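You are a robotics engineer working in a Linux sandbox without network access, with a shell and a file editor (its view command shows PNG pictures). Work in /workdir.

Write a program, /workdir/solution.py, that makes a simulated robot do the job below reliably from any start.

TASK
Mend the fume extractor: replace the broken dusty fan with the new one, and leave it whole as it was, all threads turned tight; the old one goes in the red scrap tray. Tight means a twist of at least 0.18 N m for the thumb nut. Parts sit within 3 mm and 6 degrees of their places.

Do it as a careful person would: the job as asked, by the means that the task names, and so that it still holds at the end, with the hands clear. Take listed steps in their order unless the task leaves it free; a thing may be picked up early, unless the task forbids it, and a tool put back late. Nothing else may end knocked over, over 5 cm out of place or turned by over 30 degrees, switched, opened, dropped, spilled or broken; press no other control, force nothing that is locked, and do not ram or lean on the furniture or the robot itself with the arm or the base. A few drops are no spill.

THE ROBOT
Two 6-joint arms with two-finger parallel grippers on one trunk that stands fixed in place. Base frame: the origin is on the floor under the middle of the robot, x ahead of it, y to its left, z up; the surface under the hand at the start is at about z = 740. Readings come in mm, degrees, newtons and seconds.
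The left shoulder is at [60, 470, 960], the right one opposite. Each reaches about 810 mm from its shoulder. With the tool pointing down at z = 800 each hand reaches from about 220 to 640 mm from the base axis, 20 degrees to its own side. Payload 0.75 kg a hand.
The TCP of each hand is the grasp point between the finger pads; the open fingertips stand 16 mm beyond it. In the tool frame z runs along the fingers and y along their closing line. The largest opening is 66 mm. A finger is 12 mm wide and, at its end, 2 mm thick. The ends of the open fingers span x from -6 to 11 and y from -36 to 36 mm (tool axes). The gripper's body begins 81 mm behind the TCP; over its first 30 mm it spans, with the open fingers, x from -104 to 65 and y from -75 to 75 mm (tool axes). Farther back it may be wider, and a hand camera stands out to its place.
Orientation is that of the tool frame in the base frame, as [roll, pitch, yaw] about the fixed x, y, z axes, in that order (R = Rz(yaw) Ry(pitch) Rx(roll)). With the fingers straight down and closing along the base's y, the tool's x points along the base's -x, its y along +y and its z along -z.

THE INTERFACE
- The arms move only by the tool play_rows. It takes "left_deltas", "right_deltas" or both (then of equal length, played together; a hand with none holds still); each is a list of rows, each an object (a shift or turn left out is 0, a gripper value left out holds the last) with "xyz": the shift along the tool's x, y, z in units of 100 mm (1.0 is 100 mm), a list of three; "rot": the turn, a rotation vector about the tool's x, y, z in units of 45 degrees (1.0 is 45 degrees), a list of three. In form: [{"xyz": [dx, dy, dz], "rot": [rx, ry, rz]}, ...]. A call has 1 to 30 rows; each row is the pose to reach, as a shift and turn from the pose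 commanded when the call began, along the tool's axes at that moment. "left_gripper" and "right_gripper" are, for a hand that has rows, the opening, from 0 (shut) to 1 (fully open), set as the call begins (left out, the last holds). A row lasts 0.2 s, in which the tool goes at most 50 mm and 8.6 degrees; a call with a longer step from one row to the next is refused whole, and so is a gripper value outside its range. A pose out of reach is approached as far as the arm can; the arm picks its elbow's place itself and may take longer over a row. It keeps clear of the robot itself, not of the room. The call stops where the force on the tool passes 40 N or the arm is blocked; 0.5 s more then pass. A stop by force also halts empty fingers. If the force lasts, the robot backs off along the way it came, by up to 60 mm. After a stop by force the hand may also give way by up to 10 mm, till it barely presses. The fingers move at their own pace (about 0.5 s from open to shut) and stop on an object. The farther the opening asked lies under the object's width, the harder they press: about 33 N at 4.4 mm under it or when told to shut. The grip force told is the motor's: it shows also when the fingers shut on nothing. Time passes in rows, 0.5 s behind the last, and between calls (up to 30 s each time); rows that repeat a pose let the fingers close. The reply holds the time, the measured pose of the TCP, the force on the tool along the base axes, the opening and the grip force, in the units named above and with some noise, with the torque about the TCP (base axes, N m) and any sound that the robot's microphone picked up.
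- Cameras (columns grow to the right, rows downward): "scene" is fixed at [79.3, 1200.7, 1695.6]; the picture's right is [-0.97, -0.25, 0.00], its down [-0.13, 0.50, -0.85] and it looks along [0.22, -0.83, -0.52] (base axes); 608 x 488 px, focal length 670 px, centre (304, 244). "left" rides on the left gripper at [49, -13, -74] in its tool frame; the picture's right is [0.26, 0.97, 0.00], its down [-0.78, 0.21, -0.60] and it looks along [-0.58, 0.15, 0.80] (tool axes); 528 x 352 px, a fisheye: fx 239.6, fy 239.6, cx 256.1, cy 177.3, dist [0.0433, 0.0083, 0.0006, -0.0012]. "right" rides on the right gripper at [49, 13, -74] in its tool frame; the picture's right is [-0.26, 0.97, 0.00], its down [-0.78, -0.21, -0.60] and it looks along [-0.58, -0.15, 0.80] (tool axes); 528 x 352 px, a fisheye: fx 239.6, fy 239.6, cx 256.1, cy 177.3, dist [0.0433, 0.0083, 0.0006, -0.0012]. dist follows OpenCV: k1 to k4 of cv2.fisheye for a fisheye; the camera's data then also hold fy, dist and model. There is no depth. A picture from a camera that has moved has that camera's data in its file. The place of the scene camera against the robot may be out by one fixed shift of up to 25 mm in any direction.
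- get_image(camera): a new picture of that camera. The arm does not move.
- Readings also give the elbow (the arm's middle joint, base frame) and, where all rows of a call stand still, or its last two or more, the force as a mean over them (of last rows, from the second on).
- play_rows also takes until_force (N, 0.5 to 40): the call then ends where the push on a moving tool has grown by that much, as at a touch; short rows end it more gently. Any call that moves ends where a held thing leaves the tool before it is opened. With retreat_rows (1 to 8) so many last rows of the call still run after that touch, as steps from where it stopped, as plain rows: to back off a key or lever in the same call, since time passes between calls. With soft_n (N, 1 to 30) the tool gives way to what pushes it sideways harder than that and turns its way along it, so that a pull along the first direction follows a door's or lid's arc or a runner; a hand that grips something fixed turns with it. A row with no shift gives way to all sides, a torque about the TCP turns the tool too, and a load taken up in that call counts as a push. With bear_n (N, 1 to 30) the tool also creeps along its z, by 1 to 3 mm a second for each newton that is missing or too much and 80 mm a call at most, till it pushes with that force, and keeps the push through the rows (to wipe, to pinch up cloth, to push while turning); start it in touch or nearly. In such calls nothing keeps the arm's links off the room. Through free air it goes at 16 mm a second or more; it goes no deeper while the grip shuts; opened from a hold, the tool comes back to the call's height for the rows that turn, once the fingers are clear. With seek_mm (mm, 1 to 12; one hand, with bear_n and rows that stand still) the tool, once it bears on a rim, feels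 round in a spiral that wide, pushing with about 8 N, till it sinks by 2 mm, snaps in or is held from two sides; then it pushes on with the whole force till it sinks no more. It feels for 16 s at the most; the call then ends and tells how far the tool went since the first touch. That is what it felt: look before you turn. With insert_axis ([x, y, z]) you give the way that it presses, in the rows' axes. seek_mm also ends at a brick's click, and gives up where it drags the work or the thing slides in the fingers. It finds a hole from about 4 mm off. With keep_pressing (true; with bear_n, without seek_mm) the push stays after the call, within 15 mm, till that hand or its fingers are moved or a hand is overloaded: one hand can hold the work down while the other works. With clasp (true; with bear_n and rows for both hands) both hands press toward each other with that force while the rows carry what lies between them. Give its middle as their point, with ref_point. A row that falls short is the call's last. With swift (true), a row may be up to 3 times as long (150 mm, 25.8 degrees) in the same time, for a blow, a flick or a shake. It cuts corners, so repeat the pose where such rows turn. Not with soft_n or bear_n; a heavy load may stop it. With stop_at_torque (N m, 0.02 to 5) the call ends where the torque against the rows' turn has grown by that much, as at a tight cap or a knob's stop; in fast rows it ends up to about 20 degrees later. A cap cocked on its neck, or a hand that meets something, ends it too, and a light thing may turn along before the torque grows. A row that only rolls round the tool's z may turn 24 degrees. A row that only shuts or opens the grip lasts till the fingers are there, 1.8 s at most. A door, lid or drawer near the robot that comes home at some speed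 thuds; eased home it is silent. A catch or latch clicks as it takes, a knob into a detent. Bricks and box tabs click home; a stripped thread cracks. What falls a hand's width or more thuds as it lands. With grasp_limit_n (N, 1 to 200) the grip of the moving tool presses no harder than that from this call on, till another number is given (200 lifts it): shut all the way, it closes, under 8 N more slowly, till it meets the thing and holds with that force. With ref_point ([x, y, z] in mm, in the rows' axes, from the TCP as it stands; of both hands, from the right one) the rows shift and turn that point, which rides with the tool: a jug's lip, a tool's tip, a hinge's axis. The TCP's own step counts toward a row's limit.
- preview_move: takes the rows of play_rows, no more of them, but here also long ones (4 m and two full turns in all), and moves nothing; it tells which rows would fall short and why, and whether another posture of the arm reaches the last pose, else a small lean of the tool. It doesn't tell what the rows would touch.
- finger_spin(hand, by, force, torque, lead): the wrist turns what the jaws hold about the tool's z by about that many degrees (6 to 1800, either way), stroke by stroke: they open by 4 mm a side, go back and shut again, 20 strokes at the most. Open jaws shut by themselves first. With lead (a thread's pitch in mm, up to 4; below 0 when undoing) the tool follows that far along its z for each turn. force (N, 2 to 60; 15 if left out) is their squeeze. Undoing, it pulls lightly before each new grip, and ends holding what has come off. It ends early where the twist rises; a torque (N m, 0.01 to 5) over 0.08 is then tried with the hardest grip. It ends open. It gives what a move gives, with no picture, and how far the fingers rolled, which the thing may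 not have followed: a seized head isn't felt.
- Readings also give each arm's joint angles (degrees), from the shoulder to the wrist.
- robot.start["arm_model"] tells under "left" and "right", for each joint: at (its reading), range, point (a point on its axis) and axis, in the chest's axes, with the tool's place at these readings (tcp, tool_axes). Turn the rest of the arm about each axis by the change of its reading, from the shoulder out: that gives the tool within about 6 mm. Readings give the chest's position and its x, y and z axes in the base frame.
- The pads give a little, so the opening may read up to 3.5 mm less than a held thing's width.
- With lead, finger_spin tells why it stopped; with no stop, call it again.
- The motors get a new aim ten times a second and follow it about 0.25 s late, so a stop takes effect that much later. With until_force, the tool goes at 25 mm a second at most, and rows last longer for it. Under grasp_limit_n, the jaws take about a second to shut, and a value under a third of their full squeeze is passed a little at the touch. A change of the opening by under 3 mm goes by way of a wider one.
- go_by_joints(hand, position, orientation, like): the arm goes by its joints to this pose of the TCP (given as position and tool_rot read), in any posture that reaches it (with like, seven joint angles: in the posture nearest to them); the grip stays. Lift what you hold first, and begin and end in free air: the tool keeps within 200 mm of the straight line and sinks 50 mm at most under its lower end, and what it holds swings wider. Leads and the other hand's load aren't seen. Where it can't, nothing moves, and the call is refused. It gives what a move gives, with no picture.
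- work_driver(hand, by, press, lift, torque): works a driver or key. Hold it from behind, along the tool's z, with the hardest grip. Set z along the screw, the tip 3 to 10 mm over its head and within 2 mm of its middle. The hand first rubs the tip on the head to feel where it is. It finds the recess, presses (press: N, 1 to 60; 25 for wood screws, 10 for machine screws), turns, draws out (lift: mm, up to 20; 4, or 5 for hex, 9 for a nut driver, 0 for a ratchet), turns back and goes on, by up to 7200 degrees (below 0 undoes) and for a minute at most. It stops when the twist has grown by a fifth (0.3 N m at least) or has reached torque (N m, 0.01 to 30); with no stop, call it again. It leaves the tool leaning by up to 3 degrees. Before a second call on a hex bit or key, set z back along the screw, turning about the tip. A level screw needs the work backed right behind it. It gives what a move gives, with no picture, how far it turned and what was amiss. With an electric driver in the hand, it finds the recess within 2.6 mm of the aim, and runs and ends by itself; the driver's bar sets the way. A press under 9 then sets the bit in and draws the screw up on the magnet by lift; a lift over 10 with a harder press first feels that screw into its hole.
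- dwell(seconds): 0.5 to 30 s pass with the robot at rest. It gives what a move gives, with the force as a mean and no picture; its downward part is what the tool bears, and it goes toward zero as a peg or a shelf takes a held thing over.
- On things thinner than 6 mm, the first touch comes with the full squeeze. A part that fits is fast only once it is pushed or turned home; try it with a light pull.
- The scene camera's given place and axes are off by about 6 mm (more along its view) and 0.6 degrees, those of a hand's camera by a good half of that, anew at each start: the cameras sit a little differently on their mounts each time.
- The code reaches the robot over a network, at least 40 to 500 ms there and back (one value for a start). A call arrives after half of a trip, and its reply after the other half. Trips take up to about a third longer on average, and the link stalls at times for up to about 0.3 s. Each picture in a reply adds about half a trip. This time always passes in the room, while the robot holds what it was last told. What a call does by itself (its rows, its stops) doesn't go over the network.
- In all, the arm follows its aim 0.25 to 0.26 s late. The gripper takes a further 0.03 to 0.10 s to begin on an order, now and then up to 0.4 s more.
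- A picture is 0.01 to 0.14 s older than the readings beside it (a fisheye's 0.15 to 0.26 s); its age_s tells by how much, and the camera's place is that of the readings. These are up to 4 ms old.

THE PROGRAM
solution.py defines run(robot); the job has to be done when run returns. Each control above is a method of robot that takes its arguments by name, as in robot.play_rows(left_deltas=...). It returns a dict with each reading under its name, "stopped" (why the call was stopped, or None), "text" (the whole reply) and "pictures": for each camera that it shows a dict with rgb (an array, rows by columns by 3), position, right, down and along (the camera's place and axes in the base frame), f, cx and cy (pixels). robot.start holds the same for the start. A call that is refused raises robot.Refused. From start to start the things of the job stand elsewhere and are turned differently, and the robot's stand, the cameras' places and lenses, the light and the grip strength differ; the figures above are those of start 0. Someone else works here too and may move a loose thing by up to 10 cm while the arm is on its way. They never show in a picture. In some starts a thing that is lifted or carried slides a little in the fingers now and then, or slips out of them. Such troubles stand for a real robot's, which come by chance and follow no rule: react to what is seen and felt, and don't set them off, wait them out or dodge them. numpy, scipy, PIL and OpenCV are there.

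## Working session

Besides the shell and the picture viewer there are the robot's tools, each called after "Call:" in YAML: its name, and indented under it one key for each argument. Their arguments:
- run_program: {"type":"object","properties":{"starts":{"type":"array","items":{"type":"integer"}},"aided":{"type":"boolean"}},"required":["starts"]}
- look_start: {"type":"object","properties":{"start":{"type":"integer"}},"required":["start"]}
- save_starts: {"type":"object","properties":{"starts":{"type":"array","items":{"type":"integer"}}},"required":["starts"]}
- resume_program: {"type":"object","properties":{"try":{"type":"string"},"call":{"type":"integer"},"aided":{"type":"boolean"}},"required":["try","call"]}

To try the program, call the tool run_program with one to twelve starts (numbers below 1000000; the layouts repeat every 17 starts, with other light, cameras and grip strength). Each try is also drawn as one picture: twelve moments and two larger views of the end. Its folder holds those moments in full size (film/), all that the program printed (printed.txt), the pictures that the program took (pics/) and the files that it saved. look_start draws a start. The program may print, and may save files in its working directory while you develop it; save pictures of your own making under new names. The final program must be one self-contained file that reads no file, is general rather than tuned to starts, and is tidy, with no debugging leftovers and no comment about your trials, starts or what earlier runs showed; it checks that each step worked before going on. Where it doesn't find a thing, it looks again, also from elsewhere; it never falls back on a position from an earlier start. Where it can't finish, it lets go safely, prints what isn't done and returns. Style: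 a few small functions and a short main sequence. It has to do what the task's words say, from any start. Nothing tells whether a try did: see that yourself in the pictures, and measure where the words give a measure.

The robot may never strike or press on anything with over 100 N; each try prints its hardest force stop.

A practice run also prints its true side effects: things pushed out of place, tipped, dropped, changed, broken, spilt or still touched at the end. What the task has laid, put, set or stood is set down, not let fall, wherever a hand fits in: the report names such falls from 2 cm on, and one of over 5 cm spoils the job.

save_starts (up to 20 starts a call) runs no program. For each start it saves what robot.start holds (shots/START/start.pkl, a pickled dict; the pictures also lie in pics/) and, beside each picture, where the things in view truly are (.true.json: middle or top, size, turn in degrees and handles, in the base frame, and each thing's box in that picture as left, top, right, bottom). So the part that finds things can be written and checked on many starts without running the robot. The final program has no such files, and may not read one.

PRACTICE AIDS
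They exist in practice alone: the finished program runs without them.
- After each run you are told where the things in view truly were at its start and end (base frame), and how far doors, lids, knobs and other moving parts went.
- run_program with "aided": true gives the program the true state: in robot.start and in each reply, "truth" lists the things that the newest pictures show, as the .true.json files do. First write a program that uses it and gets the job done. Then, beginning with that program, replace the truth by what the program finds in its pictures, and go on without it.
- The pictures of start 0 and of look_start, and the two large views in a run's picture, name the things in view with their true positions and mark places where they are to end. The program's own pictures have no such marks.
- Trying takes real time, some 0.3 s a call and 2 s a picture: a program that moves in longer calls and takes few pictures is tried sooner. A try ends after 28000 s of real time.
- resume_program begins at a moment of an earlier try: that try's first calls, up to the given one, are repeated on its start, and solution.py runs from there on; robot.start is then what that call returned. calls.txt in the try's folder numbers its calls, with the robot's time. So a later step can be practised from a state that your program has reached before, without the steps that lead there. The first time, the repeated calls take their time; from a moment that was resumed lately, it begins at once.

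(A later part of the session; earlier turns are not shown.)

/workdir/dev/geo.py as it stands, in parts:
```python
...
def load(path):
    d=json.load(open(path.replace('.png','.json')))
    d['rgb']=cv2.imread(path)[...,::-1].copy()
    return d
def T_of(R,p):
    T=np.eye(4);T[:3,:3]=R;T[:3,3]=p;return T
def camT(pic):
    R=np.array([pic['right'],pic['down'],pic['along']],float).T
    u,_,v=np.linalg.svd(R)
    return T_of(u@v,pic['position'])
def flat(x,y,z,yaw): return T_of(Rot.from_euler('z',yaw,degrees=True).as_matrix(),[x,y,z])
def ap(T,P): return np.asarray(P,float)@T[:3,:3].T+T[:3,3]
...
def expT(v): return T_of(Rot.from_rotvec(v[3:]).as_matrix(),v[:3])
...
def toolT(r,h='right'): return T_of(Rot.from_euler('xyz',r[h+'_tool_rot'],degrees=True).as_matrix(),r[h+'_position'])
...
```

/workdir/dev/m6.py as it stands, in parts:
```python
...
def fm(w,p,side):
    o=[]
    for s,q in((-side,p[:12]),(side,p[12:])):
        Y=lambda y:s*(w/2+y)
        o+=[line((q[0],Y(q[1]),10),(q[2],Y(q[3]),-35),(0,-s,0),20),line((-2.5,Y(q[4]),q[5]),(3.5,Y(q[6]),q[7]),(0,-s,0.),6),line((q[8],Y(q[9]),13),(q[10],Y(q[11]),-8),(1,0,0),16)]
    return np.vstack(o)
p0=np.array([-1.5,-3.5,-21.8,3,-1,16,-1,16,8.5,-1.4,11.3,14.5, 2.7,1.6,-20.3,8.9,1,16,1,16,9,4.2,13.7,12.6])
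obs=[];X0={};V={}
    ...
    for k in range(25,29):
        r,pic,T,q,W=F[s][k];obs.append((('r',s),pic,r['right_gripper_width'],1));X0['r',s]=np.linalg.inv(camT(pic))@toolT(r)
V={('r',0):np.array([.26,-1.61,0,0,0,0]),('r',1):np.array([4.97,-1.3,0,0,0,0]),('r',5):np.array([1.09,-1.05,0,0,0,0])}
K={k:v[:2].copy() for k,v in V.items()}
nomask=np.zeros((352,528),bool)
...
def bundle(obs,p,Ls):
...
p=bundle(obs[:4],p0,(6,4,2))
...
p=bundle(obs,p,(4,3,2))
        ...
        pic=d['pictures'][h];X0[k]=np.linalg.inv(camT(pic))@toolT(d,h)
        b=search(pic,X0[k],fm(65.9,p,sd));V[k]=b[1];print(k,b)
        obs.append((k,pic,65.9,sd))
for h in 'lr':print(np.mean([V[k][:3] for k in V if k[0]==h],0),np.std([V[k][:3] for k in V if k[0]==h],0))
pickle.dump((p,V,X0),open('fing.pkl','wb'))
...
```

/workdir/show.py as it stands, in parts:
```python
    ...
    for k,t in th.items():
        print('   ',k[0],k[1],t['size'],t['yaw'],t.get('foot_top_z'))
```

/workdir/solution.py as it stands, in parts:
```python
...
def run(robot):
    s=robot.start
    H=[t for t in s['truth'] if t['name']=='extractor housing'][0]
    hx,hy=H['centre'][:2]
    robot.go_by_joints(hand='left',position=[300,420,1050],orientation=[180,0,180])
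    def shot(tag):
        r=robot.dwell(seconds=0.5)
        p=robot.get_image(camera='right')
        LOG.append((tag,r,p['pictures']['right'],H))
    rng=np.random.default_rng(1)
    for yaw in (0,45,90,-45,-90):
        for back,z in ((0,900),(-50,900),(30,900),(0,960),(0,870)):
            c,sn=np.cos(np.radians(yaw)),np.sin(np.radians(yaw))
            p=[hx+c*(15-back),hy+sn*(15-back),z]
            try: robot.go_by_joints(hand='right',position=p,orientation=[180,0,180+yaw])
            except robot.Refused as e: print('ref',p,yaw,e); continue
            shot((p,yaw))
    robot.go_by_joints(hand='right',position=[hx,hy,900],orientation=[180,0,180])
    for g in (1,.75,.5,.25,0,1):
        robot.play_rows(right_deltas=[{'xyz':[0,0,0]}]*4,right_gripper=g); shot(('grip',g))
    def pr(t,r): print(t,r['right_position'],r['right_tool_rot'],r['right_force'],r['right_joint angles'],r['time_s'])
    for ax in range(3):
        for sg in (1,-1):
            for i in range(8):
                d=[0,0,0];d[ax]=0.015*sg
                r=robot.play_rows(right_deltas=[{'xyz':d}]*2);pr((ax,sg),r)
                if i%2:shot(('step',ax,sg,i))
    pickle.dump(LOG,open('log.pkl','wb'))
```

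View /workdir/pics/a.png

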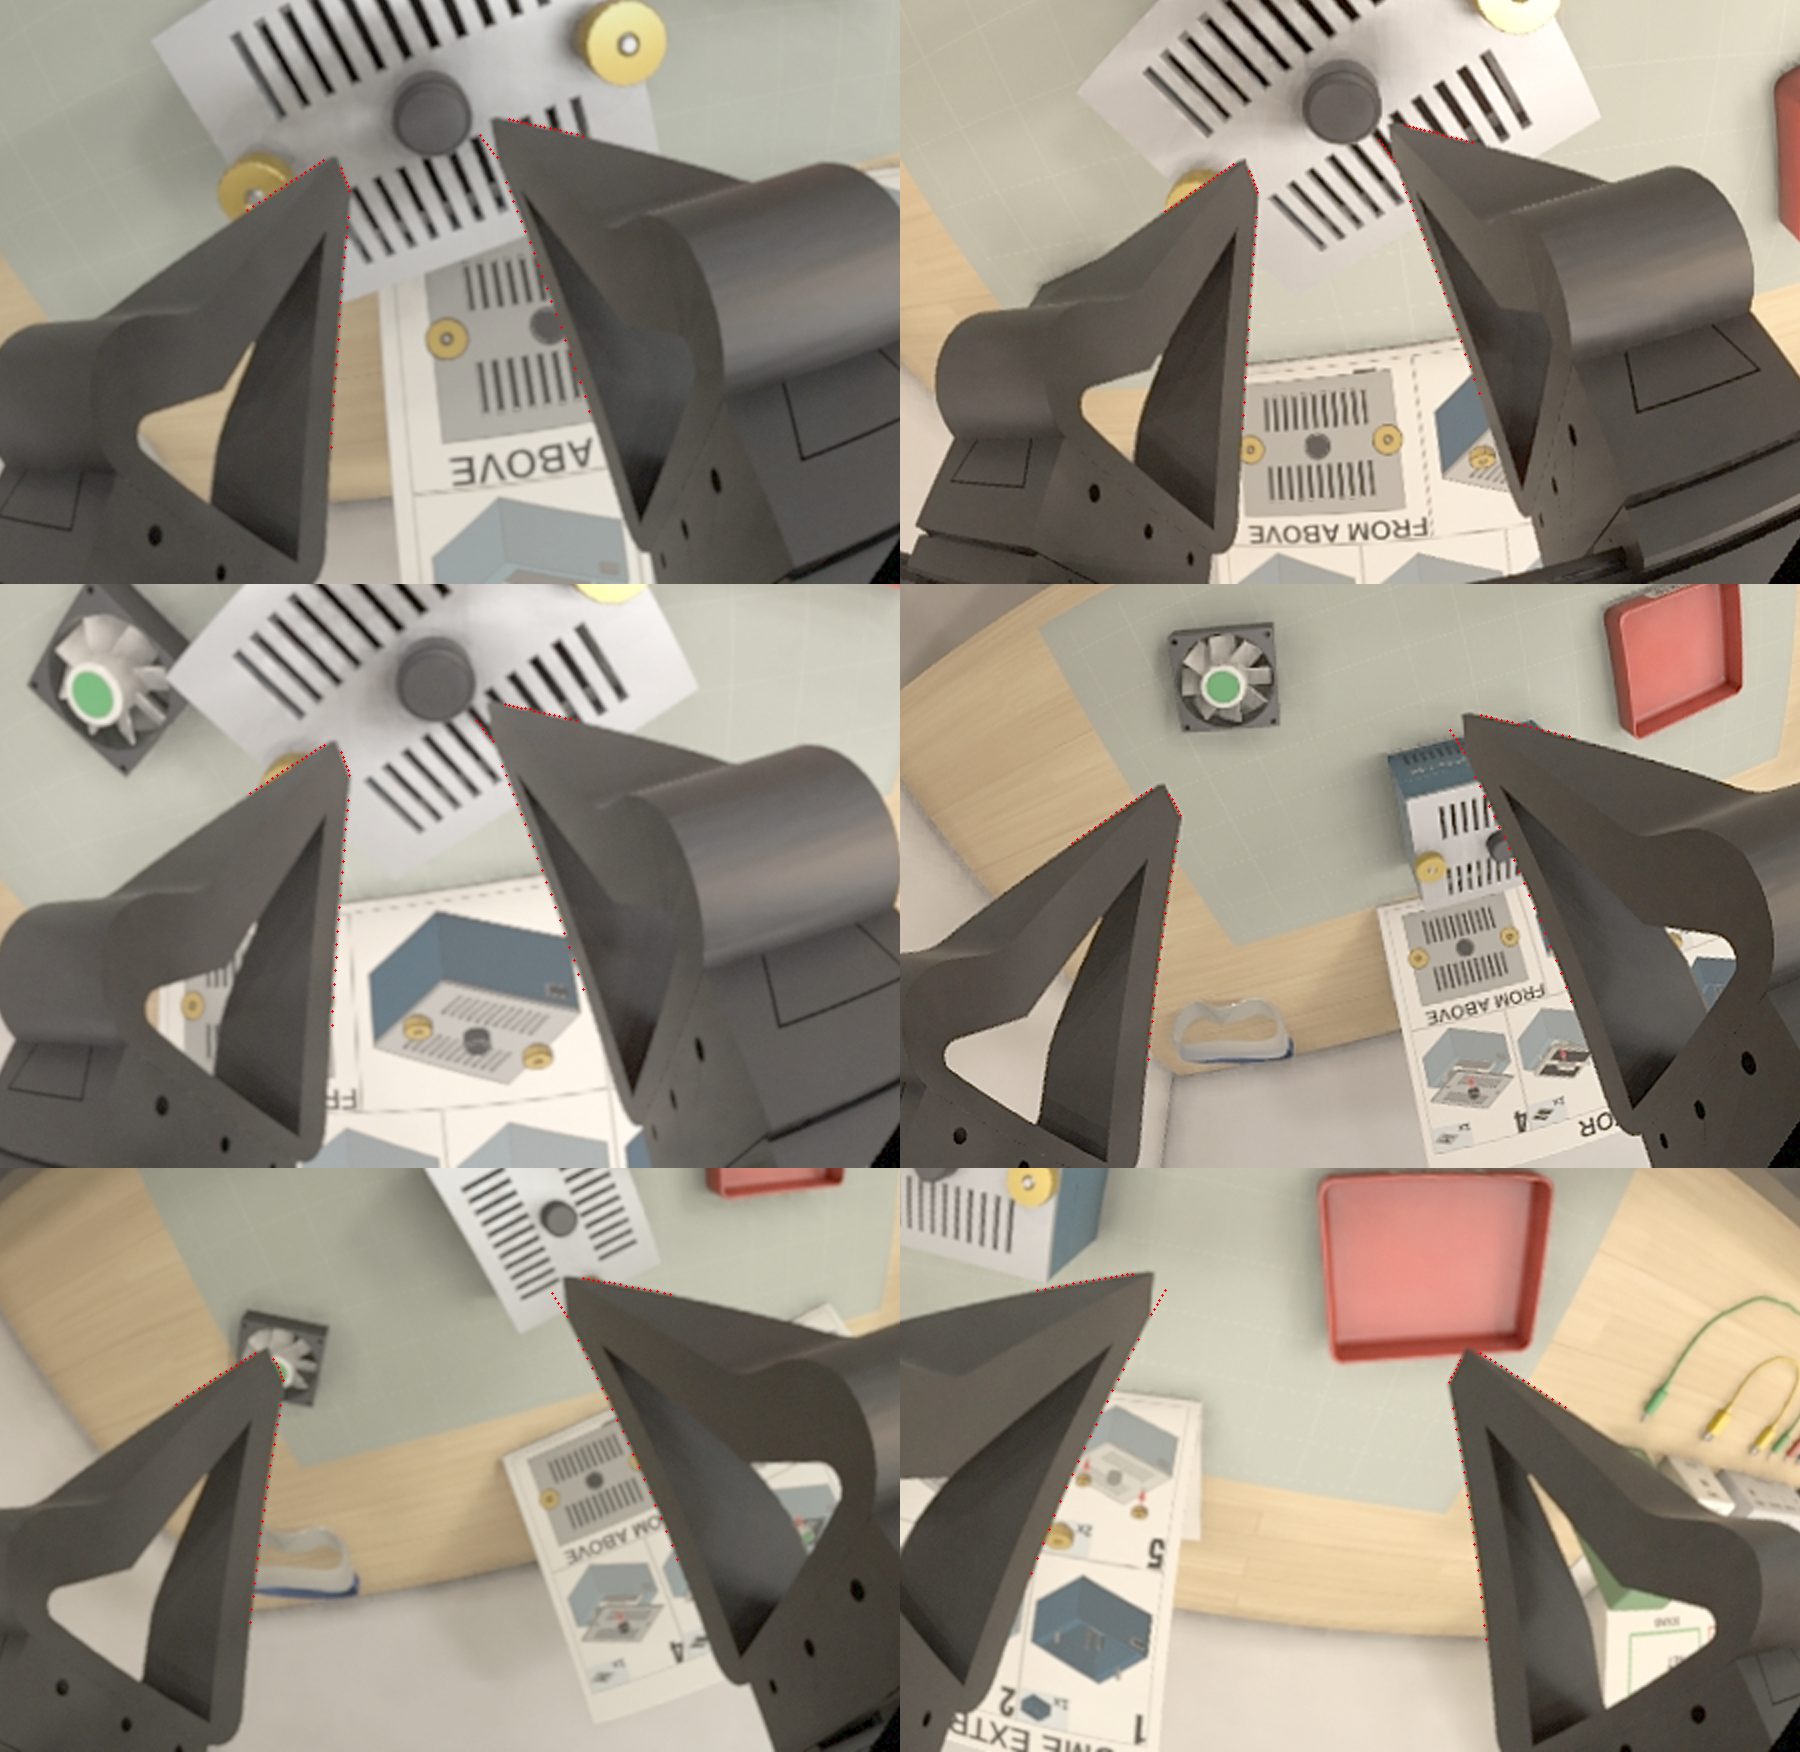

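```bash
cd /workdir/dev; python3 - <<'E'
s=open('m6.py').read()
s=s.replace("for s,q in((-side,p[:12]),(side,p[12:])):","for s,q in((-side,p[:12]),(side,p[:12])):")
s=s.replace("p0=np.array([-1.5,-3.5,-21.8,3,-1,16,-1,16,8.5,-1.4,11.3,14.5,","p0=np.array([-5.3,.6,-21.7,5.1,0,16,0,16,7.3,2.8,11.5,12,")
s=s.replace("K={k:v[:2].copy() for k,v in V.items()}","K={k:-v[:2].copy() for k,v in V.items()};V['r',0]=np.array([1.41,1.2,1.2,0,0,0])")
s=s.replace("V[k]=b[1];print(k,b)","V[k]=b[1]")
s=s.replace("for h in 'lr':","p=bundle(obs,p,(3,2,2))\nfor k in K:print(k,V[k][:3],np.degrees(V[k][3:]),K[k])\nfor h in 'lr':")
open('m6.py','w').write(s)
E
time python3 m6.py | cut -c1-130
```

```text
6 0.1466837916826726 [ -3.17   0.46 -19.43   4.94  -0.09  15.99  -0.1   16.01   8.91   3.76  13.25  12.52   2.7    1.6  -20.3    8
4 0.12744804099771417 [ -3.13   0.45 -19.76   5.11  -0.04  15.97  -0.08  16.03   9.     3.55  13.22  12.63   2.7    1.6  -20.3    
2 0.11628515603730255 [ -3.39   0.56 -19.97   5.2    0.24  15.97  -0.07  16.03   8.93   3.53  13.22  12.47   2.7    1.6  -20.3    
(np.int64(71), array([-6.47,  1.2 ,  9.39,  0.  ,  0.  ,  0.  ]))
(np.int64(71), array([-0.59,  1.48,  2.95,  0.  ,  0.  ,  0.  ]))
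4 0.14805659855933478 [ -3.46   0.53 -20.45   5.35   0.04  15.96  -0.24  16.05   9.13   3.66  13.22  12.99   2.7    1.6  -20.3    
3 0.14143006644309544 [ -3.48   0.59 -20.38   5.34   0.1   15.95  -0.23  16.06   9.08   3.83  13.3   12.84   2.7    1.6  -20.3    
2 0.13839143169194712 [ -3.61   0.62 -20.41   5.32   0.15  15.96  -0.27  16.05   9.12   3.54  13.27  12.76   2.7    1.6  -20.3    
('r', 0) [-0.25  1.14  0.14] [ 0.09 -0.11  0.12]
('r', 1) [-6.25  1.17  7.98] [-0.09  0.05 -0.21]
('r', 5) [-0.69  1.52  2.77] [0.14 0.01 0.15]
3 0.10904886770784794 [ -3.58   0.6  -20.31   5.29   0.16  15.9   -0.18  16.2    8.96   3.78  13.16  12.85   2.7    1.6  -20.3    
2 0.09574958321511022 [ -3.61   0.61 -20.17   5.22   0.15  15.92  -0.12  16.15   8.91   3.67  13.16  12.6    2.7    1.6  -20.3    
2 0.09660333951790619 [ -3.58   0.58 -20.2    5.22   0.11  15.92  -0.12  16.15   8.94   3.61  13.16  12.63   2.7    1.6  -20.3    
('r', 0) [-0.22  1.14  0.53] [ 0.12 -0.07  0.13] [-0.26  1.61]
('r', 1) [-6.22  1.16  8.35] [-0.07  0.02 -0.21] [-4.97  1.3 ]
('r', 5) [-0.66  1.51  3.17] [ 0.18 -0.03  0.17] [-1.09  1.05]
[-1.4  -0.36  1.33] [2.44 1.38 3.43]
[-1.88 -0.26  1.35] [2.41 2.38 2.99]
real	1m31.986s
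user	1m39.298s
sys	0m0.336s
```

```bash
cd /workdir/dev; cat >> geo.py <<'E'

USED=[0,1,3,4,5,6]
class Kin:
    def __init__(s,start,hand):
        m=start['arm_model'][hand];c=np.array(start['chest position'])
        s.at=np.array(m['at'])[USED];s.pt=np.array(m['point'])[USED]+c;s.ax=np.array(m['axis'])[USED]
        s.ax/=np.linalg.norm(s.ax,axis=1,keepdims=True)
        s.T0=T_of(Rot.from_matrix(np.array(m['tool_axes']).T).as_matrix(),np.array(m['tcp'])+c)
    def fk(s,q):
        T=np.eye(4);A=[];P=[]
        for p,a,d in zip(s.pt,s.ax,np.radians(q-s.at)):
            A.append(T[:3,:3]@a);P.append(ap(T,p));R=cv2.Rodrigues(a*d)[0];T=T@T_of(R,p-R@p)
        T=T@s.T0;A=np.array(A)
        return T,np.radians(np.c_[np.cross(A,T[:3,3]-np.array(P)),A].T)
    def ik(s,T,q):
        q=np.array(q,float)
        for _ in range(30):
            F,J=s.fk(q);e=np.r_[T[:3,3]-F[:3,3],Rot.from_matrix(T[:3,:3]@F[:3,:3].T).as_rotvec()]
            d=np.linalg.solve(J,e);q+=d*min(1,20/(np.abs(d).max()+1e-9))
            if np.abs(d).max()<1e-4:break
        return q
E
cat > m7.py <<'E'
from geo import *
np.set_printoptions(precision=2,suppress=True,linewidth=200,sign=' ')
for s in (0,1,5):
    K=Kin(pickle.load(open(f'../shots/{s}/start.pkl','rb')),'right')
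    L=pickle.load(open(f'../runs/003_start{s}/log.pkl','rb'));qp=None
    for k,(tag,r,pic,H) in enumerate(L[:25]):
        if isinstance(tag[0],str):break
        qm=np.array(r['right_joint angles'])[USED]
        qr=K.ik(toolT(r),qm)
        qc=K.ik(T_of(Rot.from_euler('xyz',[180,0,180+tag[1]],degrees=True).as_matrix(),tag[0]),qm)
        if qp is not None and k<(16 if s==0 else 9): print(s,'q',qc.round(0),'move',(qc-qp).round(0),'cmd-meas',qc-qr,np.abs(qr-qm).max().round(2))
        qp=qc
E
python3 m7.py
```

```text
0 q [ 34.  43.  54.   0.  83.  34.] move [ -3.  10. -17.  -0.   8.  -3.] cmd-meas [-0.12 -0.4  -0.83  0.2   0.26 -0.04] 0.09
0 q [ 39.  29.  80.   0.  72.  39.] move [  5. -14.  25.   0. -11.   5.] cmd-meas [ 0.12 -2.6   0.08  0.09 -0.24  0.13] 0.04
0 q [ 37.  31.  64.   0.  85.  37.] move [ -2.   2. -16.  -0.  13.  -2.] cmd-meas [-0.1  -0.31 -0.75  0.2   0.16 -0.12] 0.08
0 q [ 37.  35.  74.   0.  71.  37.] move [ -0.   4.  10.   0. -15.  -0.] cmd-meas [-0.12 -0.27  0.05  0.15 -0.26 -0.07] 0.06
0 q [38. 34. 70. -0. 76. -7.] move [  1.  -1.  -4.  -0.   5. -44.] cmd-meas [ 0.15 -1.55 -0.68  0.06  0.03 -0.27] 0.06
0 q [39. 46. 48. -0. 86. -6.] move [  1.  12. -22.   0.  10.   1.] cmd-meas [ 0.21 -0.5  -0.56  0.02 -0.04  0.11] 0.09
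0 q [38. 28. 81. -0. 71. -7.] move [ -1. -18.  33.  -0. -14.  -1.] cmd-meas [-0.06 -2.57  0.07 -0.05 -0.33 -0.15] 0.12
0 q [38. 32. 63. -0. 86. -7.] move [  0.   4. -18.  -0.  14.   0.] cmd-meas [ 0.2  -0.38 -0.76  0.02  0.14  0.09] 0.13
0 q [38. 36. 73. -0. 71. -7.] move [ -0.   4.  10.   0. -15.   0.] cmd-meas [ 0.15 -0.49  0.36 -0.03 -0.47  0.16] 0.07
0 q [ 39.  33.  72.  -0.  75. -51.] move [  1.  -3.  -1.  -0.   4. -44.] cmd-meas [ 0.11 -2.62 -0.39  0.14  0.18 -0.17] 0.03
0 q [ 43.  40.  59.  -0.  80. -47.] move [  4.   7. -13.   0.   6.   4.] cmd-meas [ 0.05 -0.36 -0.81  0.1   0.25  0.13] 0.07
0 q [ 37.  29.  79.  -0.  72. -54.] move [ -7. -11.  19.  -0.  -8.  -7.] cmd-meas [-0.17 -2.67  0.17  0.2  -0.26 -0.16] 0.06
0 q [ 39.  31.  65.  -0.  85. -51.] move [  3.   1. -14.   0.  13.   3.] cmd-meas [ 0.1  -1.37 -0.91  0.21  0.31  0.16] 0.08
0 q [ 39.  35.  75.  -0.  70. -51.] move [  0.   4.  10.  -0. -15.   0.] cmd-meas [ 0.05 -0.28  0.08  0.2  -0.2   0.08] 0.09
0 q [ 36.  31.  75.   0.  74.  81.] move [ -3.  -3.  -0.   0.   3. 132.] cmd-meas [-0.06 -2.69 -0.25  0.03  0.21  0.14] 0.05
1 q [ 42.  21.  92.   0.  67.  42.] move [ -5.   6. -10.  -0.   3.  -5.] cmd-meas [-0.1  -0.2  -0.72  0.03  0.36 -0.11] 0.05
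1 q [  50.   12.  106.    0.   62.   50.] move [ 8. -9. 14.  0. -5.  8.] cmd-meas [ 0.18 -2.16 -0.05  0.04  0.01  0.18] 0.07
1 q [ 47.  11.  95.   0.  74.  47.] move [ -3.  -1. -11.  -0.  12.  -3.] cmd-meas [-0.19 -2.1  -0.72 -0.    0.34 -0.06] 0.09
1 q [  47.   18.  104.    0.   58.   47.] move [  0.   7.   9.   0. -16.  -0.] cmd-meas [-0.17 -0.06 -0.15  0.08 -0.   -0.11] 0.08
1 q [ 48.  16. 100.  -0.  64.   3.] move [  1.  -2.  -4.  -0.   5. -44.] cmd-meas [ 0.15 -1.98 -0.71  0.06  0.28 -0.37] 0.12
1 q [48. 25. 86. -0. 69.  3.] move [ -0.   9. -14.  -0.   5.  -0.] cmd-meas [-0.16 -0.32 -0.57  0.07  0.18 -0.38] 0.06
1 q [ 48.  11. 107.  -0.  61.   3.] move [  1. -14.  21.   0.  -7.   1.] cmd-meas [ 0.05 -2.12  0.02  0.08 -0.11 -0.09] 0.09
1 q [48. 12. 94. -0. 74.  3.] move [ -0.   1. -14.  -0.  13.  -0.] cmd-meas [-0.13 -1.14 -0.6   0.01  0.24 -0.24] 0.08
5 q [ 38.  49.  43.   0.  88.  38.] move [ -3.  11. -20.  -0.   9.  -3.] cmd-meas [-0.13 -0.21 -1.12 -0.04  0.47 -0.03] 0.03
5 q [ 44.  33.  72.   0.  75.  44.] move [  6. -16.  28.   0. -13.   6.] cmd-meas [ 0.09 -2.85  0.33 -0.01 -0.38  0.13] 0.08
5 q [ 42.  37.  54.   0.  89.  42.] move [ -2.   3. -17.  -0.  14.  -2.] cmd-meas [-0.22 -0.48 -0.57  0.05  0.06 -0.31] 0.08
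5 q [ 42.  40.  66.   0.  74.  42.] move [  0.   3.  12.   0. -15.  -0.] cmd-meas [-0.18 -0.47  0.39  0.03 -0.48 -0.29] 0.08
5 q [43. 39. 61.  0. 80. -2.] move [  1.  -1.  -5.  -0.   5. -44.] cmd-meas [ 0.18 -1.14 -0.66 -0.04  0.1  -0.02] 0.06
5 q [43. 56. 30.  0. 94. -2.] move [  0.  16. -31.   0.  14.   0.] cmd-meas [ 0.2  -0.5  -0.53 -0.06 -0.08  0.2 ] 0.25
5 q [43. 33. 73.  0. 74. -2.] move [ -0. -23.  43.  -0. -19.  -0.] cmd-meas [-0.16 -2.74  0.03  0.02 -0.19 -0.07] 0.07
5 q [43. 38. 52.  0. 90. -2.] move [  0.   5. -21.   0.  15.   0.] cmd-meas [ 0.02 -0.31 -0.75 -0.06  0.16  0.12] 0.14
```

```bash
cd /workdir/dev; cat > m8.py <<'E'
from geo import *
from scipy.optimize import least_squares
np.set_printoptions(precision=2,suppress=True,linewidth=200,sign=' ')
F=pickle.load(open('fits.pkl','rb'))
for s in (0,1,5):
    K=Kin(pickle.load(open(f'../shots/{s}/start.pkl','rb')),'right')
    D=[]
    for k,(r,pic,T,q,W) in enumerate(F[s]):
        if isinstance(k,int) and k>26 and k%4: continue
        Tt=toolT(r);X=np.linalg.inv(Tt)@camT(pic)
        if np.linalg.norm((W@np.linalg.inv(T)@np.linalg.inv(X))[:2,3]-Tt[:2,3])>10:continue
        D.append((K.ik(Tt,np.array(r['right_joint angles'])[USED]),T))
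    for mode in('joint','jointrot','const','both'):
        def f(x):
            o=[]
            for q,T in D:
                A=K.fk(q+x[:6])[0];B=K.fk(q)[0]
                if mode=='jointrot':A[:3,3]=B[:3,3]
                if mode=='const':A=T_of(Rot.from_rotvec(x[:3],degrees=True).as_matrix()@B[:3,:3],B[:3,3])
                if mode=='both':A[:3,:3]=Rot.from_rotvec(x[16:19],degrees=True).as_matrix()@A[:3,:3]
                Tr=W@flat(*x[12:16])@np.linalg.inv(T)@np.linalg.inv(X)@expT(np.r_[x[6:9],np.radians(x[9:12])])
                o.append(np.r_[Tr[:3,3]-A[:3,3],3*Rot.from_matrix(Tr[:3,:3]@A[:3,:3].T).as_rotvec(degrees=True)])
            return np.r_[np.ravel(o),x[:6]*.05,x[6:9]*.05,x[9:12],x[12:16]*[.3,.3,.01,.3],x[16:]*.05]
        z=least_squares(f,np.zeros(19),max_nfev=8)
        print(s,mode,'dq',z.x[:6],'cam',z.x[6:12],'obj',z.x[12:],'rms',z.fun[:6*len(D)].reshape(-1,6).std(0)/[1,1,1,3,3,3])
E
time python3 m8.py
```

```text
0 joint dq [-1.79 -0.29  0.06  4.1   0.38 -2.29] cam [-0.25  0.94  2.86  0.15 -0.06  0.01] obj [-0.78  1.24  4.05 -0.69  0.    0.    0.  ] rms [ 0.2   0.16  0.15  0.13  0.12  0.04]
0 jointrot dq [-1.15 -0.07 -0.07  4.09  0.28 -2.41] cam [-0.37  0.91  1.58  0.15 -0.06  0.01] obj [-2.8   1.02  0.07  0.07  0.    0.    0.  ] rms [ 0.38  0.28  0.17  0.13  0.12  0.04]
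0 const dq [ 3.08  2.43 -0.08 -0.   -0.   -0.  ] cam [-0.37  0.91  1.58  0.23 -0.09  0.2 ] obj [-2.8   1.02  0.07  0.07  0.    0.    0.  ] rms [ 0.38  0.28  0.17  0.2   0.13  0.34]
0 both dq [-1.8  -0.08 -0.18  4.09  1.24 -1.43] cam [-0.19  0.93  3.27  0.16 -0.04  0.  ] obj [ 0.19 -0.53  3.9  -0.72  0.54 -0.7   0.78] rms [ 0.24  0.19  0.15  0.11  0.11  0.04]
1 joint dq [ 0.34  0.35 -0.7  -1.45  0.95 -0.21] cam [-5.73  1.2  10.01  0.01  0.07  0.  ] obj [-0.16  0.18  2.95 -0.56  0.    0.    0.  ] rms [ 0.23  0.24  0.18  0.16  0.13  0.04]
1 jointrot dq [ 2.51 -0.01 -0.01 -1.37  0.67  1.89] cam [-5.71  1.16  9.24  0.01  0.07 -0.  ] obj [-2.02 -1.05  1.3  -0.53  0.    0.    0.  ] rms [ 0.26  0.31  0.25  0.16  0.13  0.04]
1 const dq [-1.28 -0.54  1.43  0.   -0.    0.  ] cam [-5.71  1.16  9.24 -0.03  0.08 -0.19] obj [-2.02 -1.05  1.3  -0.53  0.    0.    0.  ] rms [ 0.26  0.31  0.25  0.17  0.15  0.11]
1 both dq [ 0.45  0.41 -0.78 -1.68  1.18  2.11] cam [-5.72  1.19 10.23  0.01  0.07 -0.01] obj [-0.01 -0.16  3.17 -0.48  0.31  0.12  2.19] rms [ 0.23  0.24  0.17  0.16  0.13  0.05]
5 joint dq [-0.04  0.01 -0.1  -0.5   0.62  1.32] cam [-0.82  1.73  5.63  0.24 -0.02 -0.  ] obj [ 0.23 -0.71  3.78 -0.05  0.    0.    0.  ] rms [ 0.2   0.21  0.2   0.15  0.12  0.05]
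5 jointrot dq [-1.05  0.13  0.13 -0.55  0.28  0.2 ] cam [-0.85  1.75  5.03  0.24 -0.02 -0.  ] obj [-2.24  0.21  2.71  0.08  0.    0.    0.  ] rms [ 0.19  0.22  0.21  0.15  0.12  0.04]
5 const dq [-0.74  0.03 -1.11 -0.   -0.    0.  ] cam [-0.85  1.75  5.03  0.23 -0.02 -0.02] obj [-2.24  0.21  2.71  0.08  0.    0.    0.  ] rms [ 0.19  0.22  0.21  0.16  0.13  0.07]
5 both dq [ 0.01  0.04 -0.13 -0.64  0.77  0.34] cam [-0.82  1.73  5.74  0.24 -0.02 -0.  ] obj [ 0.37 -1.11  3.81 -0.05  0.18 -0.05 -1.07] rms [ 0.2   0.21  0.21  0.15  0.12  0.05]
real	0m40.997s
user	0m38.573s
sys	0m0.261s
```

```bash
cd /workdir/dev; cat > lib0.py <<'E'
import numpy as np, cv2, pickle
from scipy.ndimage import map_coordinates
from scipy.optimize import least_squares
from scipy.spatial.transform import Rotation as Rot
inv=np.linalg.inv; norm=np.linalg.norm
np.set_printoptions(precision=2,suppress=True,linewidth=200)
def frame(R,p):
    T=np.eye(4);T[:3,:3]=R;T[:3,3]=p;return T
def turn(v): return cv2.Rodrigues(np.asarray(v,float))[0]
def rotvec(R): return Rot.from_matrix(R).as_rotvec()
def flat(x,y,z,yaw=0.): return frame(turn([0,0,np.radians(yaw)]),[x,y,z])
def twist(v): return frame(turn(v[3:6]),v[:3])
def carry(T,P): return np.asarray(P,float)@T[:3,:3].T+T[:3,3]
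def yaw_of(T): return np.degrees(np.arctan2(T[1,0],T[0,0]))
def tilt_of(T): return np.degrees(np.arccos(min(1,abs(T[2,2]))))
def level(T): return flat(*T[:3,3],yaw_of(T))
def up(T,h): return flat(0,0,h)@T
DOWN=np.diag([-1.,1,-1,1])
def camT(pic): return frame(Rot.from_matrix(np.array([pic['right'],pic['down'],pic['along']],float).T).as_matrix(),pic['position'])
def project(pic,P):
    if 'dist' in pic:
        r=np.hypot(P[...,0],P[...,1])+1e-9; t=np.arctan2(r,P[...,2]);k=pic['dist'];t2=t*t
        s=t*(1+t2*(k[0]+t2*(k[1]+t2*(k[2]+t2*k[3]))))/r
    else: s=1/P[...,2]
    return np.stack([pic['cx']+pic['f']*s*P[...,0],pic['cy']+pic.get('fy',pic['f'])*s*P[...,1]],-1)
def line(a,b,out,sign,n):
    a,b=np.array(a,float),np.array(b,float);t=np.linspace(0,1,n)[:,None];d=(b-a)/norm(b-a)
    return np.c_[a+t*(b-a),np.tile(out,(n,1)),np.tile(d,(n,1)),np.full(n,sign)]
def box(x,y,z,w,h,sign,step=4.,trim=2.):
    o=[]
    for s in(1,-1):
        o+=[line((x-w/2+trim,y+s*h/2,z),(x+w/2-trim,y+s*h/2,z),(0,s,0),sign,max(1,int(w/step))) if w>2*trim else np.r_[x,y+s*h/2,z,0,s,0,1,0,0,sign][None],
            line((x+s*w/2,y-h/2+trim,z),(x+s*w/2,y+h/2-trim,z),(s,0,0),sign,max(1,int(h/step)))]
    return np.vstack(o)
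def ring(x,y,z,r,sign,n=24):
    a=np.arange(n)*2*np.pi/n;c,s=np.cos(a),np.sin(a);o=0*a
    return np.c_[x+r*c,y+r*s,z+o,c,s,o,-s,c,o,o+sign]
GR=np.vstack([box(x,y,0,4,32,1) for x in np.arange(-45,46,9) for y in(-32,32)]+[box(0,0,0,142,122,0)])
def fingers(w):
    o=[]
    for s in(1,-1):
        Y=lambda y:s*(w/2+y)
        o+=[line((-3.5,Y(.58),10),(-20.1,Y(5.22),-35),(0,-s,0),1,20),line((-2.4,Y(.1),15.9),(3.6,Y(-.1),16.1),(0,-s,0.),1,6),line((9.0,Y(3.61),13),(13.25,Y(12.63),-8),(1,0,0),1,16)]
    return np.vstack(o)
def gray(pic): return cv2.GaussianBlur(pic['rgb'].astype(np.float32).mean(2),(0,0),.7)
def finger_mask(pic):
    m=(gray(pic)<55).astype(np.uint8)
    m=cv2.morphologyEx(m,cv2.MORPH_OPEN,np.ones((9,9),np.uint8))
    return cv2.dilate(m,np.ones((11,11),np.uint8))>0
def edges(pic,img,T,M,L,mask):
    P=carry(T,M[:,:3]);uv=project(pic,P)
    t=project(pic,P+.1*M[:,6:9]@T[:3,:3].T)-uv;o=project(pic,P+.1*M[:,3:6]@T[:3,:3].T)-uv
    n=np.c_[t[:,1],-t[:,0]];n/=norm(n,axis=1,keepdims=True);n*=np.sign((n*o).sum(1))[:,None]
    s=np.arange(-L-1,L+1.01,.5)
    q=uv[:,None]+s[None,:,None]*n[:,None]
    prof=map_coordinates(img,[q[...,1],q[...,0]],order=1,mode='nearest')
    g=prof[:,2:]-prof[:,:-2];s=s[1:-1]
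    g=np.where(M[:,9:10]==0,np.abs(g),g*M[:,9:10])
    k=np.argmax(g[:,1:-1]*np.exp(-.5*(s[1:-1]/(1.2*L))**2),1)+1;i=np.arange(len(k))
    a,b,c=g[i,k-1],g[i,k],g[i,k+1]
    off=s[k]+.5*np.clip(.5*(a-c)/np.minimum(a-2*b+c,-1e-6),-1,1)
    h,w=img.shape
    ok=(uv[:,0]>3)&(uv[:,0]<w-4)&(uv[:,1]>3)&(uv[:,1]<h-4)
    ok&=~mask[np.clip(uv[:,1],0,h-1).astype(int),np.clip(uv[:,0],0,w-1).astype(int)]
    good=ok&(b>4)&(b>=a)&(b>=c)
    return uv+off[:,None]*n,n,good,ok
def fit(pic,img,mask,T0,M,Ls,sig=(30,30,30,20,20,20)):
    v=np.zeros(7);pr=np.r_[1/np.array(sig[:3]),1/np.radians(sig[3:]),2]**2*.25
    for L in Ls:
        e,n,g,ok=edges(pic,img,T0@twist(v),M,L,mask)
        if g.sum()<12:return T0,0
        f=lambda v:((project(pic,carry(T0@twist(v),M[g,:3]))-e[g])*n[g]).sum(1)+v[6]*M[g,9]
        for it in range(3):
            r=f(v);J=np.array([(f(v+d*1e-4)-r)/1e-4 for d in np.eye(7)]).T
            w=1/(1+(r/(.2*L))**2)
            v=v-np.linalg.solve(J.T@(J*w[:,None])+np.diag(pr),J.T@(w*r)+pr*v)
    return T0@twist(v),(np.abs(f(v))<.7).sum()/ok.sum()
def rect(pic,T,half,res):
    g=np.arange(-half,half+1e-6,res);X,Y=np.meshgrid(g,-g)
    uv=project(pic,carry(T,np.stack([X,Y,0*X],-1))).astype(np.float32)
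    return cv2.remap(pic['rgb'],uv[...,0],uv[...,1],cv2.INTER_LINEAR)
def coarse(pic,T):
    g=np.arange(-60,60.1,1);X,Y=np.meshgrid(g,-g)
    t=(~((np.abs(X)<48)&(np.abs((X+4.5)%9-4.5)<2)&(np.abs(np.abs(Y)-32)<16))&(np.hypot(X,Y)>12)).astype(np.float32)
    s=cv2.matchTemplate(rect(pic,T,90,1).astype(np.float32).mean(2),t,cv2.TM_CCOEFF_NORMED);out=[]
    for k in range(6):
        y,x=np.unravel_index(s.argmax(),s.shape);out.append(T@flat(x-30,30-y,0,0));s[max(0,y-5):y+6,max(0,x-5):x+6]=-1
    return out
USED=[0,1,3,4,5,6]
LOG=[];TXT=[]
def say(*a): TXT.append(' '.join(str(x) for x in a))
def save():
    pickle.dump(LOG,open('log.pkl','wb'));open('log.txt','w').write('\n'.join(TXT)+'\n')
class Arm:
    def __init__(s,robot,hand,state=None):
        s.robot,s.hand=robot,hand
        if state: s.__dict__.update(state); s.read(robot.start); return
        st=robot.start;m=st['arm_model'][hand];c=np.array(st['chest position'])
        s.at=np.array(m['at'])[USED];s.pt=np.array(m['point'])[USED]+c;s.ax=np.array(m['axis'])[USED]
        s.ax/=norm(s.ax,axis=1,keepdims=True)
        s.T0=frame(Rot.from_matrix(np.array(m['tool_axes']).T).as_matrix(),np.array(m['tcp'])+c)
        s.dq=np.zeros(6);s.read(st);s.cmd=s.q.copy()
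        s.lag=np.array([[-.15,-2.4,-.7,-.1,-.25,-.15],[.15,-.3,.1,.1,.25,.15]])
        pic=st['pictures'][hand];X=inv(camT(pic))@s.reading
        img=gray(pic);mask=np.zeros(img.shape,bool);M=fingers(s.width)
        b=max((fit(pic,img,mask,X@flat(x,y,z),M,(6,4,2,2),(4,4,4,.1,.1,.1)) for x in(-5,0,5) for y in(-4,0,4) for z in(-4,0,4)),key=lambda a:a[1])
        s.cam=inv(b[0]);say(hand,'mount',(inv(X)@b[0])[:3,3],b[1])
    def state(s): return {k:(v.tolist() if isinstance(v,np.ndarray) else v) for k,v in s.__dict__.items() if k in('at','pt','ax','T0','dq','cmd','lag','cam')}
    def read(s,r):
        h=s.hand;s.last=r
        s.reading=frame(Rot.from_euler('xyz',r[h+'_tool_rot'],degrees=True).as_matrix(),r[h+'_position'])
        s.q=s.ik(s.reading,np.array(r[h+'_joint angles'])[USED]);s.width=r[h+'_gripper_width'];s.force=np.array(r.get(h+'_mean force',r[h+'_force']))
        return r
    def fk(s,q):
        T=np.eye(4);A=[];P=[]
        for p,a,d in zip(s.pt,s.ax,np.radians(q-s.at)):
            A.append(T[:3,:3]@a);P.append(carry(T,p));R=turn(a*d);T=T@frame(R,p-R@p)
        T=T@s.T0;A=np.array(A)
        return T,np.radians(np.c_[np.cross(A,T[:3,3]-np.array(P)),A].T)
    def ik(s,T,q):
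        q=np.array(q,float)
        for _ in range(40):
            F,J=s.fk(q);e=np.r_[T[:3,3]-F[:3,3],rotvec(T[:3,:3]@F[:3,:3].T)]
            d=np.linalg.solve(J,e);q+=d*min(1,15/(np.abs(d).max()+1e-9))
            if np.abs(d).max()<1e-3:break
        return q
    @property
    def pose(s): return s.fk(s.q+s.dq)[0]
    def joints(s,T,q=None): return s.ik(T,(s.q if q is None else q)+s.dq)-s.dq
    def jump(s,T):
        q=s.joints(T);F=s.fk(q+s.lag.mean(0))[0]
        s.read(s.robot.go_by_joints(hand=s.hand,position=F[:3,3].tolist(),orientation=Rot.from_matrix(F[:3,:3]).as_euler('xyz',degrees=True).tolist(),like=np.insert(q,2,0).tolist()))
        s.cmd=q+s.lag.mean(0)
    def rows(s,Q,grip=None,**kw):
        C=inv(s.fk(s.cmd)[0]);D=[C@s.fk(q)[0] for q in Q]
        kw[s.hand+'_deltas']=[{'xyz':(d[:3,3]/100).tolist(),'rot':(rotvec(d[:3,:3])*4/np.pi).tolist()} for d in D]
        if grip is not None: kw[s.hand+'_gripper']=grip/66
        r=s.read(s.robot.play_rows(**kw));s.cmd=Q[-1]
        return r
    def move(s,T,step=25.,hold=1,**kw):
        A=s.pose;w=rotvec(T[:3,:3]@A[:3,:3].T);d=T[:3,3]-A[:3,3]
        n=int(min(28-hold,max(1,np.ceil(norm(d)/step),np.ceil(np.degrees(norm(w))/6))))
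        q0=q=s.q;lag=s.cmd-s.q;Q=[];side=np.zeros(6);moved=np.zeros(6)
        for t in np.arange(1,n+1)/n:
            p=s.joints(frame(turn(w*t)@A[:3,:3],A[:3,3]+d*t),q)
            sg=np.sign(p-q)*(np.abs(p-q)>.02);moved=np.where(sg*side<0,0,moved)+np.abs(p-q);side=np.where(sg!=0,sg,side)
            lag=np.where(sg>0,s.lag[1],np.where(sg<0,s.lag[0],lag));q=p;Q.append(q+lag)
        r=s.rows(Q+[Q[-1]]*hold,**kw)
        if not r['stopped']:
            got=s.cmd-s.q
            for j in range(6):
                if side[j]:
                    k=int(side[j]>0)
                    if abs(s.q[j]-q0[j])>.08 or moved[j]>1 or (got[j]-s.lag[k,j])*side[j]>0: s.lag[k,j]=got[j]
        return r
    def error(s,T):
        A=s.pose;return np.r_[A[:3,3]-T[:3,3],np.degrees(rotvec(A[:3,:3]@T[:3,:3].T))]
    def go(s,T,tol=.5,n=6,**kw):
        for i in range(n):
            r=s.move(T,**kw);e=s.error(T);say('  go',i,e,s.lag[0,1:3],s.lag[1,1:3],r['stopped'] or '')
            if r['stopped'] or norm(e[:3])<tol and norm(e[3:])<tol:break
        return r
    def grip(s,w,**kw): return s.rows([s.cmd]*4,grip=w,**kw)
    def look(s,tag=''):
        s.read(s.robot.dwell(seconds=.5));r=s.robot.get_image(camera=s.hand);pic=r['pictures'][s.hand];pic['T']=s.pose@s.cam
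        LOG.append(dict(tag=tag,pic=pic,q=s.q,pose=s.pose,cam=s.cam,width=s.width,truth=r.get('truth'),hand=s.hand));return pic
    def tell(s,tag):
        r=s.last;h=s.hand
        say(tag,'t',r['time_s'],'p',s.pose[:3,3],'yaw %.0f tilt %.1f'%(yaw_of(s.pose@DOWN),tilt_of(s.pose)),'F',s.force,'M',r[h+'_wrist_torque'],'w',s.width,r[h+'_gripper_force'],'STOP',r['stopped'],
            [l for l in r['text'].split('\n') if not l.startswith(('left_','right_','chest','time_s','right joints','left joints'))])
def see_grille(arm,W):
    pic=arm.look('grille');img=gray(pic);mask=finger_mask(pic)
    T,q=max((fit(pic,img,mask,T,GR,(5,4,3,2,2)) for T in coarse(pic,inv(pic['T'])@W)),key=lambda a:a[1])
    return T,q
def calibrate(arm,W):
    D=[]
    for x,y,z,yaw in((0,0,110,0),(-30,-40,70,-30),(30,30,70,30),(10,-10,60,70)):
        arm.jump(flat(W[0,3]+x,W[1,3]+y,W[2,3]+z,yaw)@DOWN);T,q=see_grille(arm,W);D.append((arm.q,arm.cam@T))
        def f(v):
            o=[v[:6]*.1,(v[8:9]-821)*.1]
            for q,T in D:
                E=inv(flat(*v[6:]))@arm.fk(q+v[:6])[0]@T;o+=[E[:3,3]*3,np.degrees(rotvec(E[:3,:3]))*6]
            for q,T in D[:1]: o.append((arm.fk(q+v[:6])[0]-arm.fk(q)[0])[:3,3]*.2)
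            return np.concatenate(o)
        z=least_squares(f,np.r_[arm.dq,W[:3,3],yaw_of(W)],max_nfev=10);arm.dq=z.x[:6];W=flat(*z.x[6:]);say('cal',q,z.x,z.cost)
    return W
def truth(r,name): return [t for t in r['truth'] if t['name']==name]
def show_truth(r,*names):
    for t in r.get('truth',[]):
        if any(n in t['name'] for n in names): say('   T',t['name'],t.get('centre'),t['size'],t['yaw'],t.get('tilt'),t.get('foot_top_z'))
def run(robot):
    try: main(robot)
    finally: save()
E
cat > main1.py <<'E'
def main(robot):
    H=truth(robot.start,'extractor housing')[0];W=flat(*H['centre'][:2],821,H['yaw'])
    robot.go_by_joints(hand='left',position=[300,420,1050],orientation=[180,0,180])
    a=Arm(robot,'right');W=calibrate(a,W)
    N=flat(*carry(W,[62,0,0]),40)
    a.grip(44)
    a.go(up(N,50)@DOWN);a.look('above nut')
    a.go(up(N,19)@DOWN,step=8);a.tell('at nut');a.look('at nut')
    say(a.state(),W.tolist())
    a.grip(0);a.tell('gripped');a.look('gripped')
    for i in range(4):
        a.read(robot.finger_spin(hand='right',by=-720,force=25,lead=-1));a.tell('spin');a.look('spun');show_truth(a.last,'nut','housing')
        if a.last['right_gripper_force']>3:break
E
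cat lib0.py main1.py > ../solution.py
```

```text
(no output)
```

Call:
run_program:
  starts: [0]
  aided: true

```text
start 0: the program ran to its end; ended at 345 s after 45 calls; force stops 0; side effects: none; picture: runs/004_start0/film.png
truly, at the start (base frame, mm): extractor housing middle [449.0, -167.0, 789.0], turned -81.0 degrees; new fan middle [275.0, -235.0, 758.0], turned 161.0 degrees; carbon filter middle [449.0, -167.0, 805.0], turned -81.0 degrees; extractor grille middle [449.0, -167.0, 828.0], turned -81.0 degrees; thumb nut middle [439.0, -105.0, 829.0], turned -81.0 degrees; thumb nut middle [458.0, -228.0, 829.0], turned -81.0 degrees; scrap top [375.0, 46.0, 744.0], turned -95.0 degrees; red scrap tray middle [375.0, 46.0, 755.0], turned -95.0 degrees; leaflet middle [657.0, -20.0, 873.0], turned -97.0 degrees; green plug middle [384.0, 396.0, 746.0], turned -90.0 degrees
truly, at the end (base frame, mm): extractor housing middle [444.0, -171.0, 789.0], turned -86.0 degrees; new fan middle [275.0, -235.0, 758.0], turned 161.0 degrees; carbon filter middle [444.0, -172.0, 805.0], turned -86.0 degrees; extractor grille middle [444.0, -171.0, 828.0], turned -86.0 degrees; thumb nut middle [439.0, -110.0, 829.0], turned -86.0 degrees; thumb nut middle [448.0, -234.0, 835.0], turned 76.0 degrees; scrap top [375.0, 46.0, 744.0], turned -95.0 degrees; leaflet middle [657.0, -20.0, 873.0], turned -97.0 degrees; red scrap tray middle [375.0, 46.0, 755.0], turned -95.0 degrees; green plug middle [384.0, 396.0, 746.0], turned -90.0 degrees; yellow plug middle [384.0, 510.0, 746.0], turned -90.0 degrees; safety goggles middle [730.0, -567.0, 777.0], turned -105.0 degrees
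```

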